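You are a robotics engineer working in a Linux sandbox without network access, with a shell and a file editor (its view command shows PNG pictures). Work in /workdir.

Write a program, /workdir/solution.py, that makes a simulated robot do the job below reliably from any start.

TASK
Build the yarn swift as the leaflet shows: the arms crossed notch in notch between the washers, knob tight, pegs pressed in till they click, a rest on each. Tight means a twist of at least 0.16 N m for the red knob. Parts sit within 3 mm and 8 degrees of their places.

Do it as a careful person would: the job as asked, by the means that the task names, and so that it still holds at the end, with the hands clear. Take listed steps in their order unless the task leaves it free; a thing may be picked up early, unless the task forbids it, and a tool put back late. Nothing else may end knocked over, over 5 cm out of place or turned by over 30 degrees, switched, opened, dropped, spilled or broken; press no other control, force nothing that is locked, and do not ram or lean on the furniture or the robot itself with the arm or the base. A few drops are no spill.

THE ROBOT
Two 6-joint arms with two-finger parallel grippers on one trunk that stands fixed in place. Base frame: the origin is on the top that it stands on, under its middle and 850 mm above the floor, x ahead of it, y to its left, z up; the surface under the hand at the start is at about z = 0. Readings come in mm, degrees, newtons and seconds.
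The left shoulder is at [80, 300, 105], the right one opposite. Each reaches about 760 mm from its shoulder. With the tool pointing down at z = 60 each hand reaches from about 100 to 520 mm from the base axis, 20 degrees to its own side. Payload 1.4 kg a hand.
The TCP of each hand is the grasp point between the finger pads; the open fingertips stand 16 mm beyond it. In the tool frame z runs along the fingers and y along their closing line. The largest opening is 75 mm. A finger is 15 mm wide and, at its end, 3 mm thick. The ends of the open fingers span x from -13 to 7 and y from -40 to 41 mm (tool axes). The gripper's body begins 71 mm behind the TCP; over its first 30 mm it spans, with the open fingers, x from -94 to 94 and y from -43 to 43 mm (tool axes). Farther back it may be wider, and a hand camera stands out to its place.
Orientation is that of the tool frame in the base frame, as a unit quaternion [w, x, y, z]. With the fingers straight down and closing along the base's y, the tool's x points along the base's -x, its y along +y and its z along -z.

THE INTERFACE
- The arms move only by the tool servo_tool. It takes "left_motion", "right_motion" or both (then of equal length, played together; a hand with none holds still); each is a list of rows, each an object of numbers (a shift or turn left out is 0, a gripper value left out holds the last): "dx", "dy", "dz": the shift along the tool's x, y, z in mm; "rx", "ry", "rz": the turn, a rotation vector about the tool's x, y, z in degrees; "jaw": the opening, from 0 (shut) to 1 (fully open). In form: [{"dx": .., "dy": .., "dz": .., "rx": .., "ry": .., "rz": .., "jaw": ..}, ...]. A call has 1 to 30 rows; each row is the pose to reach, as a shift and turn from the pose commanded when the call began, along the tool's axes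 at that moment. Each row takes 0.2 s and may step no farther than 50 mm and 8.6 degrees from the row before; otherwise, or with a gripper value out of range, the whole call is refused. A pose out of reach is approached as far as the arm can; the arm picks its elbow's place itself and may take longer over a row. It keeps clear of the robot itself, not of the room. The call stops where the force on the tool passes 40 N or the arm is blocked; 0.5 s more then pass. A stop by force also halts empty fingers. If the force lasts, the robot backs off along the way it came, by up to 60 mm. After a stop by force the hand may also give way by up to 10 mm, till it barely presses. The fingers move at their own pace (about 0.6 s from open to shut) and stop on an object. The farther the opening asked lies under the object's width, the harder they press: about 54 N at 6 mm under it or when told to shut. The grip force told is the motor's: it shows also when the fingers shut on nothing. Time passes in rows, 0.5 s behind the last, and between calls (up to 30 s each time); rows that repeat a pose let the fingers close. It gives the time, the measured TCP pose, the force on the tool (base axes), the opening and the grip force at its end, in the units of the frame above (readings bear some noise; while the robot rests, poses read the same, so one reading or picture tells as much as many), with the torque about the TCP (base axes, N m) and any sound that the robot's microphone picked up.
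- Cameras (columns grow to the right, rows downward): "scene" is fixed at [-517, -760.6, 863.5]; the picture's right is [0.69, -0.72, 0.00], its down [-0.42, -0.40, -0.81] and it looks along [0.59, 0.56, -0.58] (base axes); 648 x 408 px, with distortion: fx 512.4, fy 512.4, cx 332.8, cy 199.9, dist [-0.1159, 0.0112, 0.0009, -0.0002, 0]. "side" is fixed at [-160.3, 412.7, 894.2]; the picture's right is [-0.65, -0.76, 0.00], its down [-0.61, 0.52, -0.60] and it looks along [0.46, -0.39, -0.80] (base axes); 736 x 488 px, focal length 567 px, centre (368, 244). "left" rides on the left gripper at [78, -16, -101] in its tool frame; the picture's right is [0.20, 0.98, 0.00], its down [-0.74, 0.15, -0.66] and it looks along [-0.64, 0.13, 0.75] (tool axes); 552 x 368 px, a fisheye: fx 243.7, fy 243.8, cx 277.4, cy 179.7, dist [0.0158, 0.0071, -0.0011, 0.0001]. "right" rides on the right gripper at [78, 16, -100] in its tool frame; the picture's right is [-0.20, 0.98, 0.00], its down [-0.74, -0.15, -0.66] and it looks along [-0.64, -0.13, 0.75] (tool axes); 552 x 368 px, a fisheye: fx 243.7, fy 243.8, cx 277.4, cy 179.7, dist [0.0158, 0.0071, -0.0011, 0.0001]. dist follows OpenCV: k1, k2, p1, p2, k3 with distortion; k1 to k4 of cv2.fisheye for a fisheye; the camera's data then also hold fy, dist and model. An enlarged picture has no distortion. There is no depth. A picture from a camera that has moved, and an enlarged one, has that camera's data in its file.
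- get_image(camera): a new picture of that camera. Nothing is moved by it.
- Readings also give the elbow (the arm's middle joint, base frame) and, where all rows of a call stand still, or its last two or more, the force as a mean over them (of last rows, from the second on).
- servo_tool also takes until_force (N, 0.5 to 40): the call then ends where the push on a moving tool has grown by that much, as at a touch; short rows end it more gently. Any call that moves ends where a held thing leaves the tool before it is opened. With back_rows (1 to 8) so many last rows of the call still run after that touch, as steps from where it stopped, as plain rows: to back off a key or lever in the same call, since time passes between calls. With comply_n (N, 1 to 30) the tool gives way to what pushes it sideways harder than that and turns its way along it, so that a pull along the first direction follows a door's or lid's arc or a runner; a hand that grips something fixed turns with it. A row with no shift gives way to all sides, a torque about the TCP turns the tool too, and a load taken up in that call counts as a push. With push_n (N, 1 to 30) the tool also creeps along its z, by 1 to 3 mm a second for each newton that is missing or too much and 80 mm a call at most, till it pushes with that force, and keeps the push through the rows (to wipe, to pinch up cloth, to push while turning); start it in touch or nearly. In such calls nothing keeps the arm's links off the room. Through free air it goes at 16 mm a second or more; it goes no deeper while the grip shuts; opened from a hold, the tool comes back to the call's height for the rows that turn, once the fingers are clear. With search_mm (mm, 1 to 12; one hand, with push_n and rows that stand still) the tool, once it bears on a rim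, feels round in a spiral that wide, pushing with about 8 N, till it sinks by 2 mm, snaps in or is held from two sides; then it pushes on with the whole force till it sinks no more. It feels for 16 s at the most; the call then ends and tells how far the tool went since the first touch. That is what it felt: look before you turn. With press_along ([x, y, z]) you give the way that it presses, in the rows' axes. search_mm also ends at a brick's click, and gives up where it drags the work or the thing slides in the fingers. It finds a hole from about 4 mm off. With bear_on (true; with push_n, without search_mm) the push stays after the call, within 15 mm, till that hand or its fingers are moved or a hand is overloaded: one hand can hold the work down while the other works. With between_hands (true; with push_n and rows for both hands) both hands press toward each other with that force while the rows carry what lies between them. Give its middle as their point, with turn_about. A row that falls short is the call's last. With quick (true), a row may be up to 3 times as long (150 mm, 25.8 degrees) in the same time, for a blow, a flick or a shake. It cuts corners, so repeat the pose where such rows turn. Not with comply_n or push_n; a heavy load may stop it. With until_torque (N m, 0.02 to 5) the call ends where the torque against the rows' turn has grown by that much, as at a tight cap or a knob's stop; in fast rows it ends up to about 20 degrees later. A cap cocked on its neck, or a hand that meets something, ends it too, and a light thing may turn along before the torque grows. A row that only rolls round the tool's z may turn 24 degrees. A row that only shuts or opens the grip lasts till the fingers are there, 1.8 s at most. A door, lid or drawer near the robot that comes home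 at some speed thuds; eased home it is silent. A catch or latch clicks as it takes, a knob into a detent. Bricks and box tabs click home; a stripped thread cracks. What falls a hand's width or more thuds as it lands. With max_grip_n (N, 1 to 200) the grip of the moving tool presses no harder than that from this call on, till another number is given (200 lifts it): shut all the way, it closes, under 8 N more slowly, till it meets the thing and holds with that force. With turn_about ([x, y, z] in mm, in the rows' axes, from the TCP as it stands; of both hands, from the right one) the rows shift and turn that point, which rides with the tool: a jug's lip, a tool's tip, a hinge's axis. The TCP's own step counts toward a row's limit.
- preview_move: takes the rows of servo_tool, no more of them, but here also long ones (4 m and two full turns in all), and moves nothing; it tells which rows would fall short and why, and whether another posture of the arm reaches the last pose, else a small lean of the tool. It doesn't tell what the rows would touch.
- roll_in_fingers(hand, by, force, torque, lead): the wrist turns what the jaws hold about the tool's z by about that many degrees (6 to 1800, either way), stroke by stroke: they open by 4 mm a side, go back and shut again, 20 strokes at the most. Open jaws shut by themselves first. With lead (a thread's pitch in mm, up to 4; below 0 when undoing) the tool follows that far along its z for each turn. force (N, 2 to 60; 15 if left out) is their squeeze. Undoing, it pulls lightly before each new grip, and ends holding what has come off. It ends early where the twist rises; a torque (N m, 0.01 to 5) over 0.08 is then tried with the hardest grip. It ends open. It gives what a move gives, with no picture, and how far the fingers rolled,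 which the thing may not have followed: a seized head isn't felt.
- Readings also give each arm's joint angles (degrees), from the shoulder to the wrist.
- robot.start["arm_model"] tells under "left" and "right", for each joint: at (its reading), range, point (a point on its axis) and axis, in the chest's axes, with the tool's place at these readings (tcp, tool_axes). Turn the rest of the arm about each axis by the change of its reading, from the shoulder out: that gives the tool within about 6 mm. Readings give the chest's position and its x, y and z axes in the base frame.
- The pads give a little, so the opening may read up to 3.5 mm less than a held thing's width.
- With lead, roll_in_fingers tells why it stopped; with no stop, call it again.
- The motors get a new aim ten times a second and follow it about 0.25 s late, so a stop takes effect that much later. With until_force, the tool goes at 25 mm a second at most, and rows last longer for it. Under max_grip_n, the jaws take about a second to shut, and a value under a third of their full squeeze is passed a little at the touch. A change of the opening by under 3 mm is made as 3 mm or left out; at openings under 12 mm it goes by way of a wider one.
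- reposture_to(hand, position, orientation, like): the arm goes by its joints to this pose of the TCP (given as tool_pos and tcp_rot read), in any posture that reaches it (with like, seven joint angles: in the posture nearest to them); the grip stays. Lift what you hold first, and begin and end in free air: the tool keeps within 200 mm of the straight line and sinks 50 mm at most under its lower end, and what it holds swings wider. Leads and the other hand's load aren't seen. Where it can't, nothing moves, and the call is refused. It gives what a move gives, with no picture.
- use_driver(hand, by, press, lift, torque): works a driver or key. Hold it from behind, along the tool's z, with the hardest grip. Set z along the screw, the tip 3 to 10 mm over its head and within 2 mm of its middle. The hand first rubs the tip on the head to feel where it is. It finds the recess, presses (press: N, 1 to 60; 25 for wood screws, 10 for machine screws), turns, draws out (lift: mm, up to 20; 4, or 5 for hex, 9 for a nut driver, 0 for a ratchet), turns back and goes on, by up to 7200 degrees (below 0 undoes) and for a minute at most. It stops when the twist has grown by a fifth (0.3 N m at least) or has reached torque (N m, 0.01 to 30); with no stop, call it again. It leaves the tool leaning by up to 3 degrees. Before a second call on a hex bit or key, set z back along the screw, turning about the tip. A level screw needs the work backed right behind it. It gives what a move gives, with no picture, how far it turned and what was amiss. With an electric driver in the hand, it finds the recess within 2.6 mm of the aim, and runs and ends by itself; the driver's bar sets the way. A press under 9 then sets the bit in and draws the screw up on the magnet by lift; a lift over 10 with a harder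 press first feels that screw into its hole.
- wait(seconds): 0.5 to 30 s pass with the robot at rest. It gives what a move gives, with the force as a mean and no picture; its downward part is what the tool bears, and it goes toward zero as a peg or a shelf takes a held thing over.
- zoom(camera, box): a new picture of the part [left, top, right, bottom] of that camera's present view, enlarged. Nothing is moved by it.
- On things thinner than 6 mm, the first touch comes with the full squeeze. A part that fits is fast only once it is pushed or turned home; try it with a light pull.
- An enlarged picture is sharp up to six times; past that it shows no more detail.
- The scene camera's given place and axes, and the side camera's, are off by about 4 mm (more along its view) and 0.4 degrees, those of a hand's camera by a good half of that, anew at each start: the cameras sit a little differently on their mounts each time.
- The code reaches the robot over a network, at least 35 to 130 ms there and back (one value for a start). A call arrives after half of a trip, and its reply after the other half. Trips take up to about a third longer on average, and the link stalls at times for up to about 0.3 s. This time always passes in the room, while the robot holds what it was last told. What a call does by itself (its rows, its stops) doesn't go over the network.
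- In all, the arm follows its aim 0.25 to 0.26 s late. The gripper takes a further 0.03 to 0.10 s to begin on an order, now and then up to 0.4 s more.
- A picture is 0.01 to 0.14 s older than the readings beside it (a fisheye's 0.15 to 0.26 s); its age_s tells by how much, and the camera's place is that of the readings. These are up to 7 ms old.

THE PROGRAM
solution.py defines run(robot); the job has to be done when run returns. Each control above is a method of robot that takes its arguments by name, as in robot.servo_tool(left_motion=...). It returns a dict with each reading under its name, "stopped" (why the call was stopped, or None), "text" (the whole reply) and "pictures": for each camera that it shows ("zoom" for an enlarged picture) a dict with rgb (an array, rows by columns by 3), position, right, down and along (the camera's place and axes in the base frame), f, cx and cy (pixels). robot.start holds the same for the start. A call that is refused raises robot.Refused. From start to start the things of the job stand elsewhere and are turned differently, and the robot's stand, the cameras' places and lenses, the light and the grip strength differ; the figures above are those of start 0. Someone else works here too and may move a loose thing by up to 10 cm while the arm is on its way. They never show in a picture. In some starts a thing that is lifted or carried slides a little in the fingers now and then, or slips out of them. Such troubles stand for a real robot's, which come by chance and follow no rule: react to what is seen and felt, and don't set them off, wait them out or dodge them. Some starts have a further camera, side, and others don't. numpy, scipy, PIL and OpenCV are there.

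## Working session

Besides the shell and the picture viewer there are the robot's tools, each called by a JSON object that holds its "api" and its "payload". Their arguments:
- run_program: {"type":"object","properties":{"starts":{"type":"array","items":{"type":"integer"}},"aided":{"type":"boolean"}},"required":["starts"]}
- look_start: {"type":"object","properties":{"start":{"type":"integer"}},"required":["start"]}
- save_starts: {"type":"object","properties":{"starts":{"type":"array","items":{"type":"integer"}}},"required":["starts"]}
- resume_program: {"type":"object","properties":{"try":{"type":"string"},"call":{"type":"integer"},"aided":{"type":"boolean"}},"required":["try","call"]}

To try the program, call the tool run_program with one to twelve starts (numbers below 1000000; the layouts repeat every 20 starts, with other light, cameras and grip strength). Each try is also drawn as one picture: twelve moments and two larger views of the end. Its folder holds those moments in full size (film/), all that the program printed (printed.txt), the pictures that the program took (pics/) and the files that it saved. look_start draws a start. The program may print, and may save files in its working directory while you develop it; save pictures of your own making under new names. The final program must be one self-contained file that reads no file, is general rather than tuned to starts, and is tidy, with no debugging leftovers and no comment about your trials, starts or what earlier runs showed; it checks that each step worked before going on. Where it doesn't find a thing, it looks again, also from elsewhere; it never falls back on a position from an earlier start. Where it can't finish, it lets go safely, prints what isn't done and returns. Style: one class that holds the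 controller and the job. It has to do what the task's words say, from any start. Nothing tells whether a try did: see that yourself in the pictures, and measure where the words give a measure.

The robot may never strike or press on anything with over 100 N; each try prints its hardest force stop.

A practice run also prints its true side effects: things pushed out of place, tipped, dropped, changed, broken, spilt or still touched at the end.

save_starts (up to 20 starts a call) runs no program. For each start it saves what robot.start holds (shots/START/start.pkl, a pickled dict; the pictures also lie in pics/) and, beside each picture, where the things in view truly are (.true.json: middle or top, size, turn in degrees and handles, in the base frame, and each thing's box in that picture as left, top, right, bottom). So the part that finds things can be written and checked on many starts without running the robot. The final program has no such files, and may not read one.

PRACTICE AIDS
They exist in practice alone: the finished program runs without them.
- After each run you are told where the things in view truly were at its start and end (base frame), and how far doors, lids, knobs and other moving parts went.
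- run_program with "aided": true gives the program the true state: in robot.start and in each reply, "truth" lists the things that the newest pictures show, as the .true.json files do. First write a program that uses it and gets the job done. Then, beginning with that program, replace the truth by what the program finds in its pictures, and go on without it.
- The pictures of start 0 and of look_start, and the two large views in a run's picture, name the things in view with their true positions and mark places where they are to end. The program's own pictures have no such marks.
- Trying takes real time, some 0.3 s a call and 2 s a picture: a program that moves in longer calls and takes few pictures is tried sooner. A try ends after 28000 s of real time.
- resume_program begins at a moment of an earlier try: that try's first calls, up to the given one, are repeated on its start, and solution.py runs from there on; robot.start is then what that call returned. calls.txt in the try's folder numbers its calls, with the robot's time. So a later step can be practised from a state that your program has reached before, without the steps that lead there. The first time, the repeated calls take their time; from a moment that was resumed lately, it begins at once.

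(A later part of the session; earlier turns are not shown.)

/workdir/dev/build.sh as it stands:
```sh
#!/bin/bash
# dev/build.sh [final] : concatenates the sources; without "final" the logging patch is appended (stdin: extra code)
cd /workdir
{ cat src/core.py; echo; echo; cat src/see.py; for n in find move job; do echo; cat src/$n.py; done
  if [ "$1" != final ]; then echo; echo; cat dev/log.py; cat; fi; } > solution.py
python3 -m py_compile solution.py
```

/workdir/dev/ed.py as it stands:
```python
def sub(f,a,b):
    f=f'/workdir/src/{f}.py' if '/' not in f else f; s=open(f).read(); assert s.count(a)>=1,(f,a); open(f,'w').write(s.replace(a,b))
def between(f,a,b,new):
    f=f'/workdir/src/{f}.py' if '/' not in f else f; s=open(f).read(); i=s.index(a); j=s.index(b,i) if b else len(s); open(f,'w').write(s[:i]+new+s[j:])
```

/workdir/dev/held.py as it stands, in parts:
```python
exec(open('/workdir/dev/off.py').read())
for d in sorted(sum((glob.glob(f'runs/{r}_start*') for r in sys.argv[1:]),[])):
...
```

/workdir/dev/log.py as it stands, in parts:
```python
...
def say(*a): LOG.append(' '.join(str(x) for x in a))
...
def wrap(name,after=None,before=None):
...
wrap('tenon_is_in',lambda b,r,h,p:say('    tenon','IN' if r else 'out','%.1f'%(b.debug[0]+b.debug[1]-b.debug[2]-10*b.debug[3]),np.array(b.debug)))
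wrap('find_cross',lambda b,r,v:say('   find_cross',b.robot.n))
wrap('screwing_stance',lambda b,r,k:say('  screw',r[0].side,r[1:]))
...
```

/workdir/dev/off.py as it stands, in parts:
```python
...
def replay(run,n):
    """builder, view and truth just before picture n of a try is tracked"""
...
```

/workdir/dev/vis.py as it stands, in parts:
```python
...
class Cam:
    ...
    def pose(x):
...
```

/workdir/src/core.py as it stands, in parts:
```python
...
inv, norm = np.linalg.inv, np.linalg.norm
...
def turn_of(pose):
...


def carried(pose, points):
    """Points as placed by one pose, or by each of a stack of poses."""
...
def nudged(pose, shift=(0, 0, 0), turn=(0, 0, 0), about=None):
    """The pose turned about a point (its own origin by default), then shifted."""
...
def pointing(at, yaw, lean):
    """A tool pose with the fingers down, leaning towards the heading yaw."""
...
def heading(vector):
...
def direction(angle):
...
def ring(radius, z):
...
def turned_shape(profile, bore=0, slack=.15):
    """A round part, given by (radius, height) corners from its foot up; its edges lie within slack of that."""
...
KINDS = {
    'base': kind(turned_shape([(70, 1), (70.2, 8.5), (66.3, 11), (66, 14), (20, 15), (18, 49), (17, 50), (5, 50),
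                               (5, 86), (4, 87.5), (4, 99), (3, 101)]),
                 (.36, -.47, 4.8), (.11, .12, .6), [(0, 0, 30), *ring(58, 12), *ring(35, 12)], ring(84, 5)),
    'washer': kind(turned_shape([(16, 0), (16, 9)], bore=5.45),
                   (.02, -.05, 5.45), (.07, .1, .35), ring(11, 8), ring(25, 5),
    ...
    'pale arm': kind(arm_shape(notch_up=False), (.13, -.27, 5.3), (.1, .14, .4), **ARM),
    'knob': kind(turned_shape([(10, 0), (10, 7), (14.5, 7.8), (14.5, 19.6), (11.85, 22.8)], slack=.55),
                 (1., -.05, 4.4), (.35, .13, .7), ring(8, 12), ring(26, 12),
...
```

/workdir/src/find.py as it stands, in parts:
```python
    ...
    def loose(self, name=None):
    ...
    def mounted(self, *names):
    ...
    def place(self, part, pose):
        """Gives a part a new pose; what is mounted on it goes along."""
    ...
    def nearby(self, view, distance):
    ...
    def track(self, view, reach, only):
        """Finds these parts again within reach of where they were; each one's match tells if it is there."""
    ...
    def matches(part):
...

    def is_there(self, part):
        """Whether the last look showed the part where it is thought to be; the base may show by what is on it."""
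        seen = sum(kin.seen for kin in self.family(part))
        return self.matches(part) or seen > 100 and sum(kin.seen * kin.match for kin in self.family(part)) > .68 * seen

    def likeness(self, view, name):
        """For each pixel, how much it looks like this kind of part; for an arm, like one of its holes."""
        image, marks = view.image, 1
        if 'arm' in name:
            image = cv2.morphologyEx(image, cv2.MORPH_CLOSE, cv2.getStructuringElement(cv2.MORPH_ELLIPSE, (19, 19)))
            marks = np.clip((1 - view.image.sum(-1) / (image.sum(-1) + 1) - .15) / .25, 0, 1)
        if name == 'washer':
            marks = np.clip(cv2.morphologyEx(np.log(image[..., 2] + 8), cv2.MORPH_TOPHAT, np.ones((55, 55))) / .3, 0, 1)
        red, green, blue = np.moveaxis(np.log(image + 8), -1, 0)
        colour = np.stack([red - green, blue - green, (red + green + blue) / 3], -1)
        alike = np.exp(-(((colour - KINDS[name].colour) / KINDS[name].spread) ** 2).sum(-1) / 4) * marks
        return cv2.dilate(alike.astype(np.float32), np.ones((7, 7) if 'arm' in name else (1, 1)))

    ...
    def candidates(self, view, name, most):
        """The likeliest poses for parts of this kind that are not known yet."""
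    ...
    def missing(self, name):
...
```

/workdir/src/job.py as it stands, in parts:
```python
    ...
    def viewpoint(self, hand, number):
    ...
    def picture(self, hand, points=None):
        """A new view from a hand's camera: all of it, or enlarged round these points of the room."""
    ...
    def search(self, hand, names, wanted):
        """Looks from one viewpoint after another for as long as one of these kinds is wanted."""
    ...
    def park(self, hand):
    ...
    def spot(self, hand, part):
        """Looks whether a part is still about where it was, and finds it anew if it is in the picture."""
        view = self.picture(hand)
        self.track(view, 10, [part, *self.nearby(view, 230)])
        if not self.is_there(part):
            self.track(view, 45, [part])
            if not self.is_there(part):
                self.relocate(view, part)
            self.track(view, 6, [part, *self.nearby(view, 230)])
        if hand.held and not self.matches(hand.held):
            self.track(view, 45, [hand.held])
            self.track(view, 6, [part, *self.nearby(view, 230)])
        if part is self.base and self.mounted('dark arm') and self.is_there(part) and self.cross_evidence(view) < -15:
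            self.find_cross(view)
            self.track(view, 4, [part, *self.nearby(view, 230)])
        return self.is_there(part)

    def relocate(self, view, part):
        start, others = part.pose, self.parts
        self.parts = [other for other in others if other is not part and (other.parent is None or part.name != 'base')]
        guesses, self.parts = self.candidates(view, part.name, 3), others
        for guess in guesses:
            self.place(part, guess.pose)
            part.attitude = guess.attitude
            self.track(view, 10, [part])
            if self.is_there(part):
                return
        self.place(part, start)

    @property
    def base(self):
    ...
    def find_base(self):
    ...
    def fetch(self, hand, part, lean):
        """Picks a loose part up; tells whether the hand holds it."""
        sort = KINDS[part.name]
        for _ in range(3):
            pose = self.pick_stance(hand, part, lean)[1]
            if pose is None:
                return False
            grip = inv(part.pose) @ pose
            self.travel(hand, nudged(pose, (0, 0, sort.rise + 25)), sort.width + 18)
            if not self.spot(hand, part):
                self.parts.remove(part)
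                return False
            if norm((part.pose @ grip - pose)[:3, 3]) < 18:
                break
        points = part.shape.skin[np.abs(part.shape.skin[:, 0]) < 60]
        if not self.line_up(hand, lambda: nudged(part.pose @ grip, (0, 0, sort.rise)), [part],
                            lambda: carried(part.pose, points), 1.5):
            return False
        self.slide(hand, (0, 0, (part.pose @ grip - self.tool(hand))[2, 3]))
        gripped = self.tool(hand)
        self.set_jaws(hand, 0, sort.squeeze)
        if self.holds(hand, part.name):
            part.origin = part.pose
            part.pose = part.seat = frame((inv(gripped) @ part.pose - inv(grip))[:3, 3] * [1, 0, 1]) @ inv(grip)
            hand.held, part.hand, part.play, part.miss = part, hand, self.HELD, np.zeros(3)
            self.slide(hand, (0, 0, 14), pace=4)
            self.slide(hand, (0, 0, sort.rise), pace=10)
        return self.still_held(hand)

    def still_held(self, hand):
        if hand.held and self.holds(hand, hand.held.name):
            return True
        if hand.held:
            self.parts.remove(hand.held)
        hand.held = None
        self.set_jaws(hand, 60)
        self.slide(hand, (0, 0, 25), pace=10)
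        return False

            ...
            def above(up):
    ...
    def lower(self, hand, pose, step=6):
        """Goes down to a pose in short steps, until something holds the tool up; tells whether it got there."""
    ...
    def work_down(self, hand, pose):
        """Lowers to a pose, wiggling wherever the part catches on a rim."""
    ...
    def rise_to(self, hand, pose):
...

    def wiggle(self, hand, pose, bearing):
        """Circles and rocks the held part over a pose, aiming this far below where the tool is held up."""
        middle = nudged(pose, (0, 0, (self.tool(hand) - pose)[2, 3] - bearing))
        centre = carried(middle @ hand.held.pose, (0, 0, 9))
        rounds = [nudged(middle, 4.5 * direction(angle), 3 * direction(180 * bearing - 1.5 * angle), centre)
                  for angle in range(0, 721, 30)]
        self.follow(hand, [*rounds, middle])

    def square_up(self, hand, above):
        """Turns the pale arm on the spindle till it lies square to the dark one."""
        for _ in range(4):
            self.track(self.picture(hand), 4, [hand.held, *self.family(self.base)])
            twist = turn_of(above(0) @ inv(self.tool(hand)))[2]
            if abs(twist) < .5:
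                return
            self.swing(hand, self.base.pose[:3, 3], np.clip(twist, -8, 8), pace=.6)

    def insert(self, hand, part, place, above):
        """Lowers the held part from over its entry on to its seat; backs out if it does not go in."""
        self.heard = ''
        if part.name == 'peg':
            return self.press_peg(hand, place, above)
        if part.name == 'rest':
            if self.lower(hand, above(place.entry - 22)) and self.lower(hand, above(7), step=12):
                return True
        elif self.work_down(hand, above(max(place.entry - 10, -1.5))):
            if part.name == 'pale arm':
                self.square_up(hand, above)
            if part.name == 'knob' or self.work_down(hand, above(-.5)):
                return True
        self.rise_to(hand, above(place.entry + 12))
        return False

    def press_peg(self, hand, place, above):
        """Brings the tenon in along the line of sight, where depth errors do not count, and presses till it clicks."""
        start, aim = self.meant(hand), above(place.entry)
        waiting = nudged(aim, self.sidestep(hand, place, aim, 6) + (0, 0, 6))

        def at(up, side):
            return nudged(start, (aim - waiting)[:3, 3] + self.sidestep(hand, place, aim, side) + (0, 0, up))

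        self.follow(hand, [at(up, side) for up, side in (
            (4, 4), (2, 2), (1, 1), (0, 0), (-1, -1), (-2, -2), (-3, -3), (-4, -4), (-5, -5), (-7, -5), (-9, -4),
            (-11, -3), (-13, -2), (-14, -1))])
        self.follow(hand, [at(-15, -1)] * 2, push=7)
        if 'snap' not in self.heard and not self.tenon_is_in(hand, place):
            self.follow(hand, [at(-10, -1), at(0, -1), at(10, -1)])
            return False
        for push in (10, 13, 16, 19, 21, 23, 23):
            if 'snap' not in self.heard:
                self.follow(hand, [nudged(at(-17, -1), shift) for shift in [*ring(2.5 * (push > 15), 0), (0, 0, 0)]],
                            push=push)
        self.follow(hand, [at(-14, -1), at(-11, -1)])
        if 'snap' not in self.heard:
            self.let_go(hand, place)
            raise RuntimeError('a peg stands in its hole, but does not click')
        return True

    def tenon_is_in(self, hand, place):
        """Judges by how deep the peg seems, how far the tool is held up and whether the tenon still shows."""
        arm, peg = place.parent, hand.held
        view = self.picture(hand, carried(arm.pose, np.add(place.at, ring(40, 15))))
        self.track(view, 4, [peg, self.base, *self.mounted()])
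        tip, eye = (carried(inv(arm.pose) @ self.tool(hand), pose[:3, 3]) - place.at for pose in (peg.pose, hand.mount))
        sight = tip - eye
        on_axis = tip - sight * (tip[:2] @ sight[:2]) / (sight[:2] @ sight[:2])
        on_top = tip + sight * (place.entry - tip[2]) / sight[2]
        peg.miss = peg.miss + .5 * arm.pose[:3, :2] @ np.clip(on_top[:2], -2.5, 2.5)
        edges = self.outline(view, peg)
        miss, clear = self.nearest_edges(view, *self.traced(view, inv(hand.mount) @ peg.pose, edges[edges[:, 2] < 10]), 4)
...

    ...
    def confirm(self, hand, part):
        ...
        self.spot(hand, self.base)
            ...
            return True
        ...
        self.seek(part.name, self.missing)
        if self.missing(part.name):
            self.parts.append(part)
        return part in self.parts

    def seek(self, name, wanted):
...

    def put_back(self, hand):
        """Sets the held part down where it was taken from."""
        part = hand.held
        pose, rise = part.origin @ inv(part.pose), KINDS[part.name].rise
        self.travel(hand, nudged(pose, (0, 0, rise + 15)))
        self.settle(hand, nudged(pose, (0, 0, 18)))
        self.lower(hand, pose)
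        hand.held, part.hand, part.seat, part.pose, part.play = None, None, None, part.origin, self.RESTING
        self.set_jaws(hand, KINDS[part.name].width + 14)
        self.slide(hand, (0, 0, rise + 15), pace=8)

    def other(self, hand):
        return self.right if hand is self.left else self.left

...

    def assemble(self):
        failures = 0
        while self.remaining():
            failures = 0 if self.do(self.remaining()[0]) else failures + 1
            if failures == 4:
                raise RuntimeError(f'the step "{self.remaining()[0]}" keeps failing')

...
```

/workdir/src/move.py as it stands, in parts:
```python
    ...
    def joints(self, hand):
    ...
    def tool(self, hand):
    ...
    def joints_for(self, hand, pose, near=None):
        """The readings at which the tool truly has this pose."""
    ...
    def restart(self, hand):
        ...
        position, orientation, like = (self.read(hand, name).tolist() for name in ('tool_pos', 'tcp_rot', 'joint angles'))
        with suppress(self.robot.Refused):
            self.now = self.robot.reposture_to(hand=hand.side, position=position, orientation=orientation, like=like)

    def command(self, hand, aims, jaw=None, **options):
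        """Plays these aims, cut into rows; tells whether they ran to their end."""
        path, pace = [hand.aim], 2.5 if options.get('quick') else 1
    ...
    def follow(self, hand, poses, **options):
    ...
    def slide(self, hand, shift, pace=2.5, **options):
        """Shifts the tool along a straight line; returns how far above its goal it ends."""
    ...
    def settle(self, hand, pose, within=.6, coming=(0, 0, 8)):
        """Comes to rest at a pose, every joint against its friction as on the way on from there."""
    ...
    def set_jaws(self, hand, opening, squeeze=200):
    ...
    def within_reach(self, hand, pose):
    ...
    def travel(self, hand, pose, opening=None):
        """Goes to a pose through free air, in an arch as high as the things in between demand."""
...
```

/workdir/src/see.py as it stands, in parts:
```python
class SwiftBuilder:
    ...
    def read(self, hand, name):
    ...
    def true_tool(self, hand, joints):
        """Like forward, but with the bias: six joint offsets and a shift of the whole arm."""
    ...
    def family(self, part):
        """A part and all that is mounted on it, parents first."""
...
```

```bash
cd /workdir && grep -n "! 717" -B9 -A3 runs/027_start3/log.txt | sed 's/  */ /g; s/T \[[^]]*\]//' | cut -c1-150; echo; grep -n "! 352" -B9 -A3 runs/027_start6/log.txt | sed 's/  */ /g; s/T \[[^]]*\]//' | cut -c1-150; echo; grep -n "fetch 160" -B8 -A6 runs/029_start32/log.txt | sed 's/  */ /g; s/T \[[^]]*\]//' | cut -c1-150; grep -n "slip\|slid" runs/009*/printed.txt | head -5
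```

```text
600- tenon 0.0 [ 0.3 -4.6 10.5] [-1. -4.3 12.9] 4.241583711349964 [-2.1 0.3 -0. ]
601- insert 699 False 
602- travel 700 right [ 240.9 -122.2 172. ] yaw 68 lean 17 True err [ 1.1 -2.1 -3. ]
603- track 701 F 10 ^dar92/179y69.0(69) bas72/353[1.6,6.4,0.5] *peg77/207[1.0,6.3,0.9]
604- spot 701 True 
605- settle 706 off 4.1 trim [ 1.7 -0.9 0.6 -0.7 1.4 2. ]
606- track 707 Z 4 ^dar100/130[2.3,6.4,0.4]y68.9(69) bas75/225[1.8,6.3,0.8] *peg82/92[2.1,5.2,-0.5]
607- settle 712 off 4.4 trim [ 1.6 -1.1 0.8 -0.8 1.4 2. ]
608- track 713 Z 4 ^dar98/130[2.1,6.0,0.1]y68.9(69) bas72/201[1.6,5.8,0.5] *peg90/92[2.1,7.1,-2.2]
609: ! 717 servo_tool stopped in row 7 (right hand): the held thing left the tool; the commanded pose is now the measured one thud []
610- settle 718 off 1.8 trim [-0. -0.3 0.4 -0.5 -0.1 0.9]
611- track 719 Z 4 ^dar97/128[1.8,4.4,0.4]y68.8(69) bas69/177[1.3,4.3,0.6] *peg10/90[100.0,-3.5,123.0]
612- settle 721 off 0.5 trim [-0.1 0.1 -0.1 -0.1 -0.3 -0.2]

327- settle 332 off 5.5 trim [ 1.7 -1.3 0.9 -1. 1.5 2. ]
328- track 333 Z 4 ^dar94/136[-4.2,2.4,0.1]y74.8(74) bas78/252[-2.7,2.6,0.5] *peg97/91[-1.7,1.1,-0.5]
329- settle 338 off 5.1 trim [ 1.8 -1.5 0.9 -1. 1.6 2. ]
330- track 339 Z 4 ^dar99/104[-3.5,2.1,-0.1]y74.6(74) bas78/255[-2.5,2.4,0.3] *peg96/91[-2.2,1.1,-0.0]
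331- settle 344 off 4.0 trim [ 1.8 -1.4 0.8 -0.9 1.5 2. ]
332- track 345 Z 4 ^dar95/133[-4.0,1.8,0.3]y74.7(74) bas79/243[-2.5,1.9,0.7] *peg97/91[-2.0,0.2,0.3]
333- settle 350 off 5.3 trim [ 2. -1.5 1. -1. 1.6 2. ]
334- track 351 Z 4 ^dar95/95[-3.5,1.1,-0.0]y74.5(74) bas79/250[-2.5,1.3,0.5] *peg84/97[-2.3,0.1,-2.5]
335- line_up 351 True 
336: ! 352 servo_tool stopped in row 9 (right hand): the held thing left the tool; the commanded pose is now the measured one None []
337- push 353 7 [-6.7 -6.4 -8.6] [-1.9 1.9 -0.3] z 140.9 F [0.8 0.9 1.7]  w 0.0 43.9 
338- track 354 Z 4 ^pal100/26y-16.0(-16) ^dar94/165y74.2(74) bas80/365[-2.4,1.8,0.4] *peg36/181[-101.9,87.0,35.1]
339- tenon 0.0 [ 14.2 -4.8 -14.2] [ -0.4 -3.1 -40.5] 0.3742533477149333 [-0.7 0. 0. ]

211- travel 155 left [244.2 205.1 78.1] yaw 0 lean 25 True err [-1.4 0.2 -0.8]
212- track 156 F 10 ^pal56/175y-15.0(-15) ^dar80/225y75.0(75) kno93/194[0.4,5.2,-0.4] bas73/389[1.9,4.7,0.3]
213- spot 156 True 
214- settle 157 off 0.6 trim [ 0.1 -0.7 0.2 -0.5 0.1 0.2]
215- track 158 Z 4 kno93/192[-1.8,5.2,-0.4]
216- settle 159 off 0.4 trim [ 0.1 -0.7 0.2 -0.5 0.1 0.2]
217- track 160 Z 4 kno3/192[-71.8,-23.8,-0.4]
218- line_up 160 False 
219: fetch 160 False 
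220-STEP 5 knob call 160 left 10 t 306.2
221- plan knob 0.4 left [246.2 203.2 8.2] 25
222- travel 161 left [243.6 203.2 78.2] yaw 0 lean 25 True err [ 0.8 -0.4 -0.1]
223- track 162 F 10 ^pal62/175y-15.3(-15) ^dar82/225y74.6(75) kno0/192[-71.8,-23.8,-0.4] bas75/364[0.7,4.2,0.4]
224- track 162 F 45 kno40/195[-71.8,-23.8,-0.4]
225- track 162 F 10 kno92/182[0.7,5.0,-0.7]
```

```bash
cd /workdir && ls runs | tr '\n' ' ' | cut -c1-900; echo; ls runs/009*; grep -n -i "jaw\|grip\|width" runs/009*/printed.txt | head -20 | cut -c1-200; sed -n '60,100p' runs/009*/calls.txt | cut -c1-160
```

```text
002_start0 003_start0 004_start0 005_start0 005_start5 006_start0 007_start0 008_start0 009_start0 010_start0 011_start0 012_start0 013_start0 014_start0 015_start0 016_start0 017_start0 018_start0 019_start0 020_start0 021_start0 021_start1 021_start2 021_start3 021_start4 021_start5 021_start6 021_start7 021_start8 021_start9 022_start0 023_start0 023_start1 023_start2 023_start3 024_start0 024_start1 024_start2 025_start0 026_start2 027_start1 027_start14 027_start17 027_start3 027_start4 027_start5 027_start6 027_start7 027_start8 027_start9 028_start0 029_start20 029_start22 029_start23 029_start28 029_start29 029_start30 029_start31 029_start32 029_start33 029_start35 030_start28 030_start29 030_start3 030_start31 030_start32 030_start35 031_start41 031_start42 031_start44 031_start45 031_start46 031_start47 031_start54 031_start56 031_start57 031_start58 

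calls.txt
film
film.png
pics
printed.txt
solution.py
```

```bash
cd /workdir && cat runs/009*/printed.txt | cut -c1-170 | tail -32; grep -n "def grip\|def jaw\|max_grip" -A3 runs/009*/solution.py | head -40 | cut -c1-170
```

```text
   truth swift base [285.0, -20.0, 50.0] 0.0 0
to [270 150 150] t 45.9 {} ('l', [274.5, 145.1, 149.2], [2.0, -2.2, 1.8], [-0.07, -0.06, 0.05], 49.0, 0.0)
to [320 260  80] t 47.5 {} ('l', [322.6, 262.3, 82.4], [-0.4, -0.6, 0.3], [0.04, -0.07, 0.05], 49.0, 0.0)
   fine [ 0.3 -0.7  0.3] [ 0.2 -0.2 -0. ]
   fine [-0.3  1.3  0. ] [ 0.2 -0.  -0.1]
   fine [ 0.2  1.  -0.4] [-0.4  0.2 -0.1]
   fine [ 0.7  0.7 -0.1] [ 0.  -0.1  0.1]
rel t 61.2 {'left_mean force': [-0.16, -0.74, 3.81], 'right_mean force': [-0.03, -0.12, 0.07]} ('l', [321.1, 261.7, 24.7], [0.1, 0.3, 4.6], [0.16, -0.03, -0.02], 29.4, 53
rel t 62.3 {} ('l', [318.7, 261.5, 61.3], [-1.7, -0.4, -1.9], [0.07, -0.08, -0.01], 30.1, 0.1)
   truth dark swift arm [319.0, 282.0, 20.0] -90.0 2
rel t 63.2 {'stopped': 'stopped in row 1 (left hand): the held thing left the tool; the commanded pose is now the measured one', 'stopped in row 1 (left hand)': 'the held
to [281 -45 140] t 66.1 {} ('l', [283.5, -47.0, 142.4], [-2.5, 3.2, -2.2], [-0.07, -0.04, -0.03], 0.0, 39.5)
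   truth dark swift arm [319.0, 282.0, 17.0] -90.0 0
Traceback (most recent call last):
  File "solution.py", line 218, in run
    c.align(h,'dark',[285,-20,114],R,cam=h)
    ~~~~~~~^^^^^^^^^^^^^^^^^^^^^^^^^^^^^^^^
  File "solution.py", line 199, in align
    s.fine(h,s.pose(h)[0]+e,R)
    ~~~~~~^^^^^^^^^^^^^^^^^^^^
  File "solution.py", line 187, in fine
    r=s.r.servo_tool(**{h+'_motion':rows}); s.last=r; s.cmd[h]=K.fk(qs[-1])
Refused: row 1 steps farther than a row can; nothing moved
206:    c.rel(h,[0,0,0],jaw=0,hold=3,max_grip_n=30); c.near('washer',[254,288,13],h)
207-    c.rel(h,[0,0,60]); c.zoom(h,c.pose(h)[0]-[0,0,13],30)
208-    R=ori(-55,20); c.to(h,[270,150,150],ori(-55,20)); c.to(h,[285,-20,140],R)
209-    c.align(h,'washer',[285,-20,110],R,cam=h)
--
216:    c.rel(h,[0,0,0],jaw=0,hold=3,max_grip_n=200); c.rel(h,[0,0,50]); c.near('dark',[320,285,60],h)
217-    c.rel(h,[0,0,60]); R=ori(-100,25); c.to(h,[281,-45,140],R)
218-    c.align(h,'dark',[285,-20,114],R,cam=h)
219-    c.zoom(h,[285,-20,100],45); c.zoom('scene',[285,-20,100],60)
--
225:    c.rel(h,[0,0,0],jaw=0,hold=3,max_grip_n=200); c.rel(h,[0,0,50]); c.near('pale',[395,285,60],h)
226-    c.rel(h,[-30,-30,60]); c.to(h,[320,100,140],ori(-50,25)); R=ori(o['yaw']+90,25); c.to(h,[310,-24,140],R)
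227-    o2=c.near('pale',[285,-20,100],h); R=Rz(o['yaw']+90-o2['yaw'])@R
228-    c.align(h,'pale',[285,-20,114],R,cam=h)
```

```bash
cd /workdir && cat > dev/tw.py <<'P'
import re,glob,sys
for d in sorted(glob.glob(f'/workdir/runs/{sys.argv[1]}_start*'),key=lambda d:int(d.split('start')[1])):
    L=open(d+'/log.txt').read(); i=L.find(' tighten call'); j=L.find('STEP',i); s=''
    for l in L[i:j].split('\n'):
        w=l.split()
        if not w: continue
        if w[0]=='screw': s+=' '.join(w[1:])+' '
        if w[0] in('swing','jaws'):
            m=re.search(r'T \[.*?(\S+) *\]',l); t=round(float(m.group(1))*100)
            if w[0]=='jaws': s+=' |%d:'%t if '(0, 200)' in l else ' o%d'%t if '(46' in l and s[-1].isdigit() else ''
            elif w[2]=='-2': s+=' %d'%t
            elif float(w[2])<0: s+=' (%d%s)'%(t,'' if w[3]=='True' else '!')
    print(d.split('start')[1],s)
P
python3 dev/tw.py 031
```

```text
41 right (10, 100, 100)  (8) (4) (6) (6) (7) (8) (8) (7) (7) (9) (20!) |1: 34 37 o4
42 right (10, 100, 100)  (8) (7) (9) (12) (6) (10) (5) (7) (7) (6) (25!) |-16: 32 35 37 o5
44 right (10, 100, 100)  (7) (11) (5) (8) (8) (6) (9) (2) (9) (8) (33!) |-1: 33 37 o3
45 left (10, 100, 100)  (9) (8) (8) (9) (5) (6) (6) (5) (7) (6) (32!) |-2: 37 65 o7
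46 right (10, 100, 100)  (8) (9) (8) (10) (7) (7) (6) (10) (8) (9) (25!) |-4: 27 30 32 37 38 o5
47 right (10, 100, 100)  (9) (6) (10) (10) (11) (11) (11) (11) (10) (6) (37!) |-10: 37 34 o4
54 right (0, 100, 100)  (4) (8) (0) (7) (6) (3) (11) (4) (7) (3) (34!) |-6: 34 35 o7
56 right (10, 100, 100)  (5) (8) (6) (10) (5) (7) (7) (4) (4) (7) (13!) |-4: 34 35 o3
57 right (10, 100, 100)  (3) (6) (7) (4) (5) (5) (9) (9) (9) (7) (9!) |-8: 35 39 o1
58 right (10, 100, 100)  (9) (8) (7) (9) (6) (5) (6) (7) (7) (6) (-1!) |-5: 40 60 o6
```

```bash
cd /workdir && python3 - <<'P'
import sys; sys.path.insert(0,'dev')
from ed import *
sub('core','[(10, 0), (10, 7), (14.5, 7.8), (14.5, 19.6), (11.85, 22.8)]','[(10.15, 0), (10.15, 7.1), (14.7, 7.9), (14.7, 19.9), (12, 23.15)]')
sub('core','turned_shape([(16, 0), (16, 9)], bore=5.45)','turned_shape([(16.06, 0), (16.06, 9.04)], bore=5.47)')
between('job','''    def wiggle(self''','''    def square_up''','''    def wiggle(self, hand, pose, bearing):
        """Spirals and rocks the held part over a pose, aiming this far below where the tool is held up."""
        middle = nudged(pose, (0, 0, (self.tool(hand) - pose)[2, 3] - bearing))
        centre, angles = carried(middle @ hand.held.pose, (0, 0, 9)), np.arange(0, 1261, 30)
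        radii, phase = np.interp(angles, (0, 750, 1110, 1260), (.8, 4.5, 4.5, 0)), 240 * bearing
        rounds = [nudged(middle, radius * direction(phase + angle), min(radius, 3) * direction(-1.5 * angle), centre)
                  for angle, radius in zip(angles, radii)]
        self.follow(hand, rounds)

''')
between('job','''        if not self.is_there(part):
            self.track(view, 45, [part])''','''        if hand.held and not''','''        if not self.is_there(part):
            if not self.relocate(view, part):
                self.track(view, 45, [part])
            self.track(view, 6, [part, *self.nearby(view, 230)])
''')
sub('job','''    def relocate(self, view, part):
''','''    def relocate(self, view, part):
        """Seeks a part by its colour all over the picture; tells whether it was found."""
''')
sub('job','''            if self.is_there(part):
                return
        self.place(part, start)
''','''            if self.is_there(part):
                return True
        self.place(part, start)
        return False
''')
between('find','''    def is_there(self''','''    def likeness''','''    def is_there(self, part):
        """Whether the last look showed the part where it is thought to be; the base may show by what is on it."""
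        seen = sum(kin.seen for kin in self.family(part))
        if any(norm((other.pose - part.pose)[:3, 3]) < 22 and other.number < part.number + 1e9 * (other.name != part.name)
               for other in self.loose() if other is not part):
            return False
        return self.matches(part) or seen > 100 and sum(kin.seen * kin.match for kin in self.family(part)) > .68 * seen

''')
P
sed -n '/def discover/,$p' src/find.py
```

```text
    def discover(self, view, names):
        """Adds to the known parts those of these kinds that the picture shows."""
        new = {name: self.candidates(view, name, self.missing(name) + 2) for name in names if self.missing(name)}
        self.parts += [part for parts in new.values() for part in parts]
        self.track(view, 7, self.nearby(view, self.SIGHT))
        for name, parts in new.items():
            for part in sorted(parts, key=lambda part: part.match * np.sqrt(part.seen)):
                if self.missing(name) < 0 or not self.is_there(part):
                    self.parts.remove(part)

    def missing(self, name):
        return self.COUNT.get(name, 1) - sum(part.name == name for part in self.parts)
```

```bash
cd /workdir && cp dev/bak031/find.py src/find.py && python3 - <<'P'
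import sys; sys.path.insert(0,'dev')
from ed import *
sub('job','''            if not self.relocate(view, part):
                self.track(view, 45, [part])
''','''            self.relocate(view, part)
''')
between('job','''    def relocate(self''','''    @property''','''    def relocate(self, view, part):
        """Seeks a part that was moved: by its outline round the old place, then by its colour all over the picture."""
        start, others = Bag(pose=part.pose, attitude=part.attitude), self.parts
        self.parts = [other for other in others if other is not part and (other.parent is None or part.name != 'base')]
        guesses, self.parts = self.candidates(view, part.name, 3), others
        for guess in start, *guesses:
            self.place(part, guess.pose if 'arm' in part.name else nudged(start.pose, (guess.pose - start.pose)[:3, 3]))
            part.attitude = guess.attitude
            self.track(view, 45 if guess is start else 10, [part])
            if self.is_there(part) and all(norm((other.pose - part.pose)[:3, 3]) > 25
                                           for other in self.loose() if other is not part):
                return
        self.place(part, start.pose)
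        part.attitude = start.attitude

''')
P
cat > /tmp/t.py <<'P'
exec(open('/workdir/dev/off.py').read())
b,v,T=replay('031_start54',17)
b.picture=lambda *a:v
p=min(b.loose('washer'),key=lambda p:p.pose[1,3]); print(p.pose[:3,3]); print(b.spot(v.hand,p),p.pose[:3,3],p.match,p.seen)
P
OMP_NUM_THREADS=1 python3 /tmp/t.py; python3 - <<'P'
import re,glob
for d in sorted(glob.glob('/workdir/runs/031_start*')+glob.glob('/workdir/runs/029_start*')):
    L=open(d+'/log.txt').read().split('\n'); o=[]
    for i,l in enumerate(L):
        if l.strip().startswith('jaws') and re.search(r'\(0, (30|200)\)',l) and L[i-1].strip().startswith('slide'):
            o.append(re.search(r'short (\S+)',L[i-1]).group(1)+'/'+l.split()[-2])
    print(d[-10:],' '.join(o)[:190])
P
```

```text
[247.85 253.91   8.06]
True [268.34 200.92   8.08] 0.9358974358974359 159
29_start20 0.9/30.9 0.8/29.4 2.1/29.6 1.1/30.6 0.5/29.0 0.1/12.6 1.2/12.6 -0.2/12.6 0.3/12.6
29_start22 0.7/30.8 1.2/29.5 1.9/29.5 0.1/30.6 1.5/29.0 -0.3/12.8 0.7/12.8 -1.5/12.5 1.3/12.8
29_start23 0.1/30.6 0.1/29.5 0.5/29.4 2.1/30.6 0.1/29.0 1.4/12.7
29_start28 -0.4/30.4 1.1/29.5 0.5/29.3 0.5/30.4 0.0/29.2 1.7/12.6 1.4/12.8 2.2/12.8 1.8/12.8 0.5/36.7 1.8/36.9 1.2/36.7 1.8/36.9
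29_start29 1.1/30.6 0.8/29.5 -0.5/29.5 -1.1/29.5 1.2/30.6 0.1/29.0 3.4/12.5 0.1/12.8 2.5/12.5 0.2/12.8
29_start30 1.0/30.8 1.3/29.4 0.4/29.4 0.9/30.8 0.5/29.0 -2.1/12.6 -1.1/12.6 -2.0/12.6 1.5/12.6 -0.2/36.8 0.8/36.8 1.1/36.8 -0.1/36.4
29_start31 0.5/30.6 0.7/29.4 0.7/29.4 0.6/30.6 0.8/29.0 1.1/12.7 -1.6/12.7 0.8/12.7 1.0/12.7 13.7/37.0 -1.9/36.8 0.9/36.6 -0.4/36.6
29_start32 1.0/30.6 1.4/29.5 1.4/29.5 1.3/30.6 1.2/28.4 -0.4/12.6 -0.6/12.6 -0.8/12.6 1.9/12.6
29_start33 0.7/30.8 1.6/29.5 -0.6/29.5 0.5/30.8 -0.8/29.0 1.5/12.5 2.3/12.8 -2.3/12.8 0.2/12.5 -0.4/36.7 -0.5/37.0 0.6/37.0 0.7/36.7
29_start35 -0.4/30.5 1.0/29.4 -0.6/29.4 -0.1/29.4 0.8/29.4 -0.1/29.4 -0.5/29.4 0.8/29.4
31_start41 -0.2/30.8 0.5/29.4 1.1/29.4 1.5/30.6 1.3/29.1 3.0/12.7 0.2/12.7 0.5/12.7 0.0/12.5 0.5/37.0 -1.2/37.0 1.8/36.7 1.0/36.9
31_start42 0.9/30.8 2.7/29.6 1.7/29.6 1.1/30.4 0.3/28.9 0.2/12.5 -0.4/12.9 0.9/12.9 0.8/12.9 1.0/36.7 0.8/37.1 2.2/37.1 -0.0/37.1
31_start44 -0.8/30.8 -0.1/29.5 0.5/29.5 0.8/30.5 1.1/28.5 0.9/12.5 -0.5/12.8 0.1/12.5 1.0/12.5 -0.2/36.5 0.0/37.0 1.0/36.8 1.4/36.5
31_start45 -0.0/30.5 2.1/29.5 0.5/29.5 0.6/30.5 -0.8/28.0 1.2/12.5 0.6/12.5 1.5/12.8 0.1/12.5 0.0/36.8 -0.7/36.8 0.2/37.0 1.4/36.5
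31_start46 0.0/30.7 0.6/29.3 1.2/29.3 0.9/30.7 0.7/29.0 0.9/12.8 0.5/12.5 0.5/12.5 0.9/12.5 -0.6/36.5 0.1/36.8 0.1/36.8 0.6/36.5
31_start47 0.1/30.4 2.5/29.6 0.9/29.4 0.4/30.8 1.0/28.6 1.1/12.6 0.8/12.4 0.2/12.6 -0.5/12.6 1.0/37.0 0.3/37.2 0.8/36.6 2.1/37.0
31_start54 3.7/28.6 0.5/30.8 0.0/29.5 -0.1/29.6 0.8/30.5 1.4/28.1 2.7/28.1 0.5/29.0 4.2/12.7 1.7/12.7 0.4/12.7 1.2/12.7 0.1/37.0 0.5/37.0 0.4/36.7 -0.3/36.6
31_start56 0.6/30.4 1.9/29.5 0.0/29.5 2.8/30.4 1.0/28.9 3.8/12.6 0.4/12.6 0.5/12.6 0.4/12.6 0.6/36.8 -1.0/37.0 1.1/37.0 -0.5/36.8
31_start57 -0.1/30.7 0.7/29.3 0.4/29.3 0.9/30.5 0.9/29.0 2.4/12.5 1.1/12.5 1.4/12.7 0.5/12.7 1.5/37.2 -0.8/37.2 0.5/37.0 1.1/37.0
31_start58 0.0/30.4 1.2/29.4 1.0/29.4 0.5/30.4 0.1/29.0 3.9/12.6 0.9/12.6 2.6/12.6 1.2/12.6 -0.4/36.8 -0.4/37.1 -0.0/36.8 1.3/37.1
```

```bash
cd /workdir
for f in runs/0{27,29,30,31}_start*/log.txt; do n=$(grep -c "would meet" $f); [ $n -gt 0 ] && echo $f $n $(grep -o "would meet [a-z' ]*" $f | sort | uniq -c | tr '\n' ' '); done; python3 - <<'P'
import pickle,glob
from types import SimpleNamespace
for d in sorted(glob.glob('/workdir/runs/0[23][7901]_start*/log.pkl')):
    V=pickle.load(open(d,'rb'))['views']; B=[(v['n'],o['centre'][:2]) for v in V for o in v['truth'] if 'base' in o['name']]
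    o=[B[0]] if B else []
    for n,c in B:
        if abs(c[0]-o[-1][1][0])+abs(c[1]-o[-1][1][1])>25: o.append((n,c))
    if len(o)>1: print(d[14:-8],o)
P
```

```text
runs/027_start9/log.txt 1 1 would meet the robot's bodyTraceback (most recent call last):
  File "<stdin>", line 4, in <module>
KeyError: 'views'
```

```bash
cd /workdir && python3 - <<'P'
import pickle,glob
from types import SimpleNamespace
for d in sorted(sum((glob.glob(f'/workdir/runs/{r}_start*/log.pkl') for r in('027','029','031')),[])):
    V=pickle.load(open(d,'rb'))['views']; B=[(v['n'],o['centre'][:2]) for v in V for o in v['truth'] if 'base' in o['name']]
    o=[B[0]] if B else []
    for n,c in B:
        if abs(c[0]-o[-1][1][0])+abs(c[1]-o[-1][1][1])>25: o.append((n,c))
    if len(o)>1: print(d[14:-8],o)
P
grep -n "robot's body" -B5 -A3 runs/027_start9/log.txt | sed 's/  */ /g; s/T \[[^]]*\]//' | cut -c1-170
```

```text
027_start4 [(3, [274.0, -35.0]), (306, [226.0, -125.0])]
027_start9 [(3, [285.0, -20.0]), (10, [225.0, 38.0]), (950, [215.0, 15.0])]
029_start20 [(3, [285.0, -20.0]), (467, [242.0, -64.0])]
029_start22 [(3, [285.0, -20.0]), (411, [202.0, -123.0])]
029_start23 [(3, [280.0, -25.0]), (290, [233.0, -138.0])]
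031_start45 [(3, [285.0, -20.0]), (15, [340.0, 10.0])]
672- track 940 F 10 ^pal90/250y-13.4(-12) ^kno86/198 bas67/342[-7.2,1.0,0.6]
673- spot 940 True 
674- settle 942 off 1.1 trim [ 0.1 0.6 -1.5 0.6 0.2 2. ]
675- slide 943 [ 0. 0. -38.] short 4.9 lat [-0.3 0.3] F [-0.8 -0.5 3.2]  w 53.5 0.1
676- jaws 944 (35,) F [-0.5 -0.9 1.3]  w 34.7 0.0
677: ! 945 servo_tool None None ["row 6 (row 6: the arm would meet the robot's body; short by 10.0 mm and 5.0 degrees)"]
678- swing 945 75 False [0. 0. 0.] yaw 5 F [0.9 5.1 1.2]  w 34.7 0.0
679- jaws 946 (54,) F [-0.2 4.1 0.3]  w 53.5 0.0
680- slide 947 [ 0. 0. 45.] short 1.0 lat [ 0.4 -2. ] F [ 0. 0.1 -3.3]  w 53.5 0.1
```

```bash
cd /workdir && grep -n "confirm 475" -B32 -A12 runs/031_start54/log.txt | sed 's/  */ /g; s/T \[[^]]*\]//; s/^[0-9]*-//' | cut -c1-150 | grep -v "settle\|lower\|spot"; python3 - <<'P'
import re,glob,numpy as np
for k in('peg','res','kno'):
    v=np.array([(int(a),int(b)) for f in glob.glob('/workdir/runs/031_start*/log.txt') for a,b in re.findall(r'\^'+k+r'(\d+)/(\d+)',open(f).read())])
    print(k,len(v),[(t,int(((v[:,1]>t)&(v[:,0]<50)).sum()),int(((v[:,1]>t)&(v[:,0]<35)).sum())) for t in(20,60,100,150)])
P
```

```text
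 slide 459 [ 0. 0.1 -6. ] short 5.3 lat [-0.2 -0. ] F [ 2.7 -4.8 3.4]  w 28.2 27.1
 slide 460 [ 0. 0.1 -5.7] short 10.6 lat [-0. -0.2] F [ 0.8 -2.9 6.6]  w 28.2 26.9
 wiggle 461 None 
 slide 462 [ 0. -0. -5.4] short 7.7 lat [ 1.4 -1.1] F [ 2.1 -2.5 4.6]  w 28.2 27.4
 wiggle 463 None 
 slide 464 [ 0. -0. -5.] short 5.9 lat [2.4 0.7] F [ 2.2 -1.7 3. ]  w 28.0 26.5
 slide 465 [ 0. -0. -4.] short 9.5 lat [ 2.9 -0.3] F [ 1.5 -2.4 5.7]  w 28.0 26.3
 insert 465 True 
 jaws 466 (43,) F [ 1.2 -1.9 1.9]  w 43.0 0.1
 slide 467 [ 0. 0. 34.] short 5.0 lat [2.4 0.5] F [-1.3 1.1 -3.8]  w 43.0 0.2
 put 467 True 
 track 468 F 10 ^dar98/381y75.2(75) ^was84/121 ^kno27/192 bas75/129[3.3,0.5,0.4] ^pal91/203y-14.8(-15)
 track 469 Z 4 ^dar95/40y75.2(75) ^was97/117 ^kno16/190 bas100/12[3.3,0.5,0.4] ^pal72/50y-14.8(-15)
 travel 470 left [230. 300. 168.] yaw -0 lean 0 True err [ 0.1 -0. 1.2]
 track 471 F 7 ^dar94/224[1.0,-0.6,-0.2]y74.3(75) ^was73/115 bas61/413[0.6,-0.8,0.4] ^pal78/227y-15.2(-15)
 discover missing [('knob', 1)]
 track 471 F 7 ^dar94/224[1.5,-0.4,-0.1]y74.3(75) ^was73/117 bas60/414[1.2,-0.5,0.4] ^pal78/226y-15.2(-15)
 discover missing [('knob', 1)]
 travel 472 left [330. 280. 165.] yaw -0 lean 20 True err [-0.9 0.9 4.1]
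 track 473 F 7 ^dar94/115[7.6,-1.0,-0.2]y74.8(75) ^pal94/59y-15.0(-15)
 discover missing [('knob', 1)]
 track 473 F 7 ^dar94/116[8.2,-1.6,-0.1]y74.9(75) ^pal93/66y-14.9(-15)
 discover missing [('knob', 1)]
 travel 474 left [275. 20. 170.] yaw -52 lean 20 True err [-0.9 -0.3 5.2]
 track 475 F 7 ^dar96/384[3.2,-3.1,0.1]y74.6(75) ^was88/150 bas67/259[2.8,-3.2,0.8] ^pal87/243y-15.5(-15) res74/147 kno79/158
 discover missing []
 track 475 F 7 ^dar96/384[3.3,-3.0,0.0]y74.6(75) ^was88/150 bas69/259[3.0,-3.0,0.7] ^pal87/243y-15.5(-15) res73/152 kno79/158
 discover missing []
708: confirm 475 False 
STEP 8 knob call 475 left 10 t 1024.5
 plan knob 4.4 right [345.7 -95.1 7.9] 25
 travel 476 left [230. 300. 168.] yaw -0 lean 0 True err [ 1.1 -0.5 2. ]
 travel 477 right [345.7 -97.7 77.9] yaw 90 lean 25 True err [-3.4 -1.3 -2.9]
 track 478 F 10 ^dar96/252y76.7(75) bas73/347[2.1,5.0,1.1] ^pal90/239y-12.7(-15) kno94/192[4.9,1.2,6.6]
 track 480 Z 4 kno87/191[6.9,1.0,6.8]
 track 483 Z 4 kno89/191[6.5,0.9,7.1]
 line_up 483 True 
 slide 484 [ 0. 0. -27.7] short 0.5 lat [ 0.3 -0.1] F [-0.9 2.1 2.8]  w 47.0 0.1
peg 336 [(20, 1, 0), (60, 1, 0), (100, 1, 0), (150, 1, 0)]
res 114 [(20, 0, 0), (60, 0, 0), (100, 0, 0), (150, 0, 0)]
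kno 256 [(20, 5, 2), (60, 5, 2), (100, 5, 2), (150, 5, 2)]
```

```bash
cd /workdir && python3 - <<'P'
import sys; sys.path.insert(0,'dev')
from ed import *
sub('job','''            self.travel(hand, nudged(pose, (0, 0, sort.rise + 25)), sort.width + 18)
''','''            if not self.travel(hand, nudged(pose, (0, 0, sort.rise + 25)), sort.width + 18):
                return False
''')
sub('job','''        self.slide(hand, (0, 0, (part.pose @ grip - self.tool(hand))[2, 3]))
        gripped = self.tool(hand)
''','''        if self.slide(hand, (0, 0, (part.pose @ grip - self.tool(hand))[2, 3])) > 7:
            self.slide(hand, (0, 0, sort.rise + 25), pace=8)
            return False
        gripped, taken_at = self.tool(hand), self.joints(hand)
''')
sub('job','''            part.origin = part.pose
''','''            part.origin, part.taken_at = part.pose, taken_at
''')
between('job','''    def put_back(self''','''    def other(self''','''    def put_back(self, hand):
        """Sets the held part down where it was taken from."""
        part = hand.held
        pose = self.true_tool(hand, part.taken_at)[0] @ part.seat @ inv(part.pose)
        rise = KINDS[part.name].rise + 15
        self.travel(hand, nudged(pose, (0, 0, rise)))
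        self.settle(hand, nudged(pose, (0, 0, 18)))
        (self.work_down if part.name == 'peg' else self.lower)(hand, pose)
        hand.held, part.hand, part.seat, part.pose, part.play = None, None, None, part.origin, self.RESTING
        self.set_jaws(hand, KINDS[part.name].width + 14)
        self.slide(hand, (0, 0, rise), pace=8)

''')
between('job','''        if part.name == 'rest':
            if self.lower''','''    def press_peg''','''        if part.name == 'rest':
            down = self.lower(hand, above(place.entry - 22)) and self.lower(hand, above(7), step=12)
        else:
            down = self.work_down(hand, above(max(place.entry - 10, -1.5)))
            if down and part.name == 'pale arm':
                self.square_up(hand, above)
            down = down and (part.name == 'knob' or self.work_down(hand, above(-.5))) and self.looks_down(hand, place)
        if not down:
            self.rise_to(hand, above(place.entry + 12))
        return down

    def looks_down(self, hand, place):
        """Whether a close look shows the held part on its seat; it may have given way in the fingers instead."""
        self.look_at_place(hand, place)
        off = carried(inv(place.parent.pose) @ self.tool(hand), hand.held.pose[:3, 3]) - place.at
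        return self.matches(hand.held) and norm(off[:2]) < 4 and off[2] < 3.5

    def look_at_place(self, hand, place):
        view = self.picture(hand, carried(place.parent.pose, np.add(place.at, ring(40, 15))))
        self.track(view, 4, [hand.held, *self.family(self.base)])
        return view

''')
sub('job','''        arm, peg = place.parent, hand.held
        view = self.picture(hand, carried(arm.pose, np.add(place.at, ring(40, 15))))
        self.track(view, 4, [peg, self.base, *self.mounted()])
''','''        arm, peg, view = place.parent, hand.held, self.look_at_place(hand, place)
''')
sub('job','''        if self.missing(part.name):
            self.parts.append(part)
        return part in self.parts
''','''        if not self.missing(part.name):
            return False
        self.parts.append(part)
        self.find_base()
        if part.seen > 60 and part.match < .35:
            self.parts.remove(part)
        return part in self.parts
''')
sub('job','''    def assemble(self):
        failures = 0
''','''    def assemble(self):
        if self.missing('base'):
            raise RuntimeError('the base is not to be seen')
        failures = 0
''')
sub('job','''            if hand.held:
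                self.put_back(hand)
            self.park(hand)
''','''            with suppress(self.robot.Refused):
                if hand.held:
                    self.put_back(hand)
                self.park(hand)
''')
sub('/workdir/dev/log.py',"wrap('find_cross'","""wrap('looks_down',lambda b,r,h,p:say('    looks_down',h.held.name[:3],r,carried(inv(p.parent.pose)@b.tool(h),h.held.pose[:3,3])-p.at,'%.2f'%h.held.match))
wrap('find_cross'""")
P
cat > dev/exp_body.py <<'P'
def run(robot):
    b=SwiftBuilder(robot); rng=np.random.default_rng(int(b.now['left_tool_pos'][2]*10)); R=[]
    for hand in (b.right,b.left):
        side=np.sign(hand.foot[1]); b.slide(hand,(-15,0,15),pace=15); b.travel(hand,b.viewpoint(hand,0))
    for hand in (b.right,b.left):
        side=np.sign(hand.foot[1]); b.travel(hand,b.viewpoint(hand,3)); n=0
        while n<300:
            at=np.array([rng.uniform(60,260),side*rng.uniform(-130,200),rng.uniform(70,200)])
            pose=pointing(at,heading(at-hand.foot)+rng.uniform(-100,100),rng.uniform(5,32))
            if not b.within_reach(hand,pose): continue
            n+=1; j=b.joints_for(hand,pose); step=inv(hand.aim)@pose
            row=dict(zip(('dx','dy','dz','rx','ry','rz'),map(float,[*step[:3,3],*turn_of(step)])))
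            try: t=robot.preview_move(**{f'{hand.side}_motion':[row]})['text']
            except robot.Refused as e: t='REF '+str(e)
            R.append((hand.side,pose,j,t))
        b.travel(hand,b.viewpoint(hand,0))
    pickle.dump(R,open('body.pkl','wb')); print(len(R),sum('body' in r[3] for r in R))
P
dev/build.sh < dev/exp_body.py
```

```text
(no output)
```

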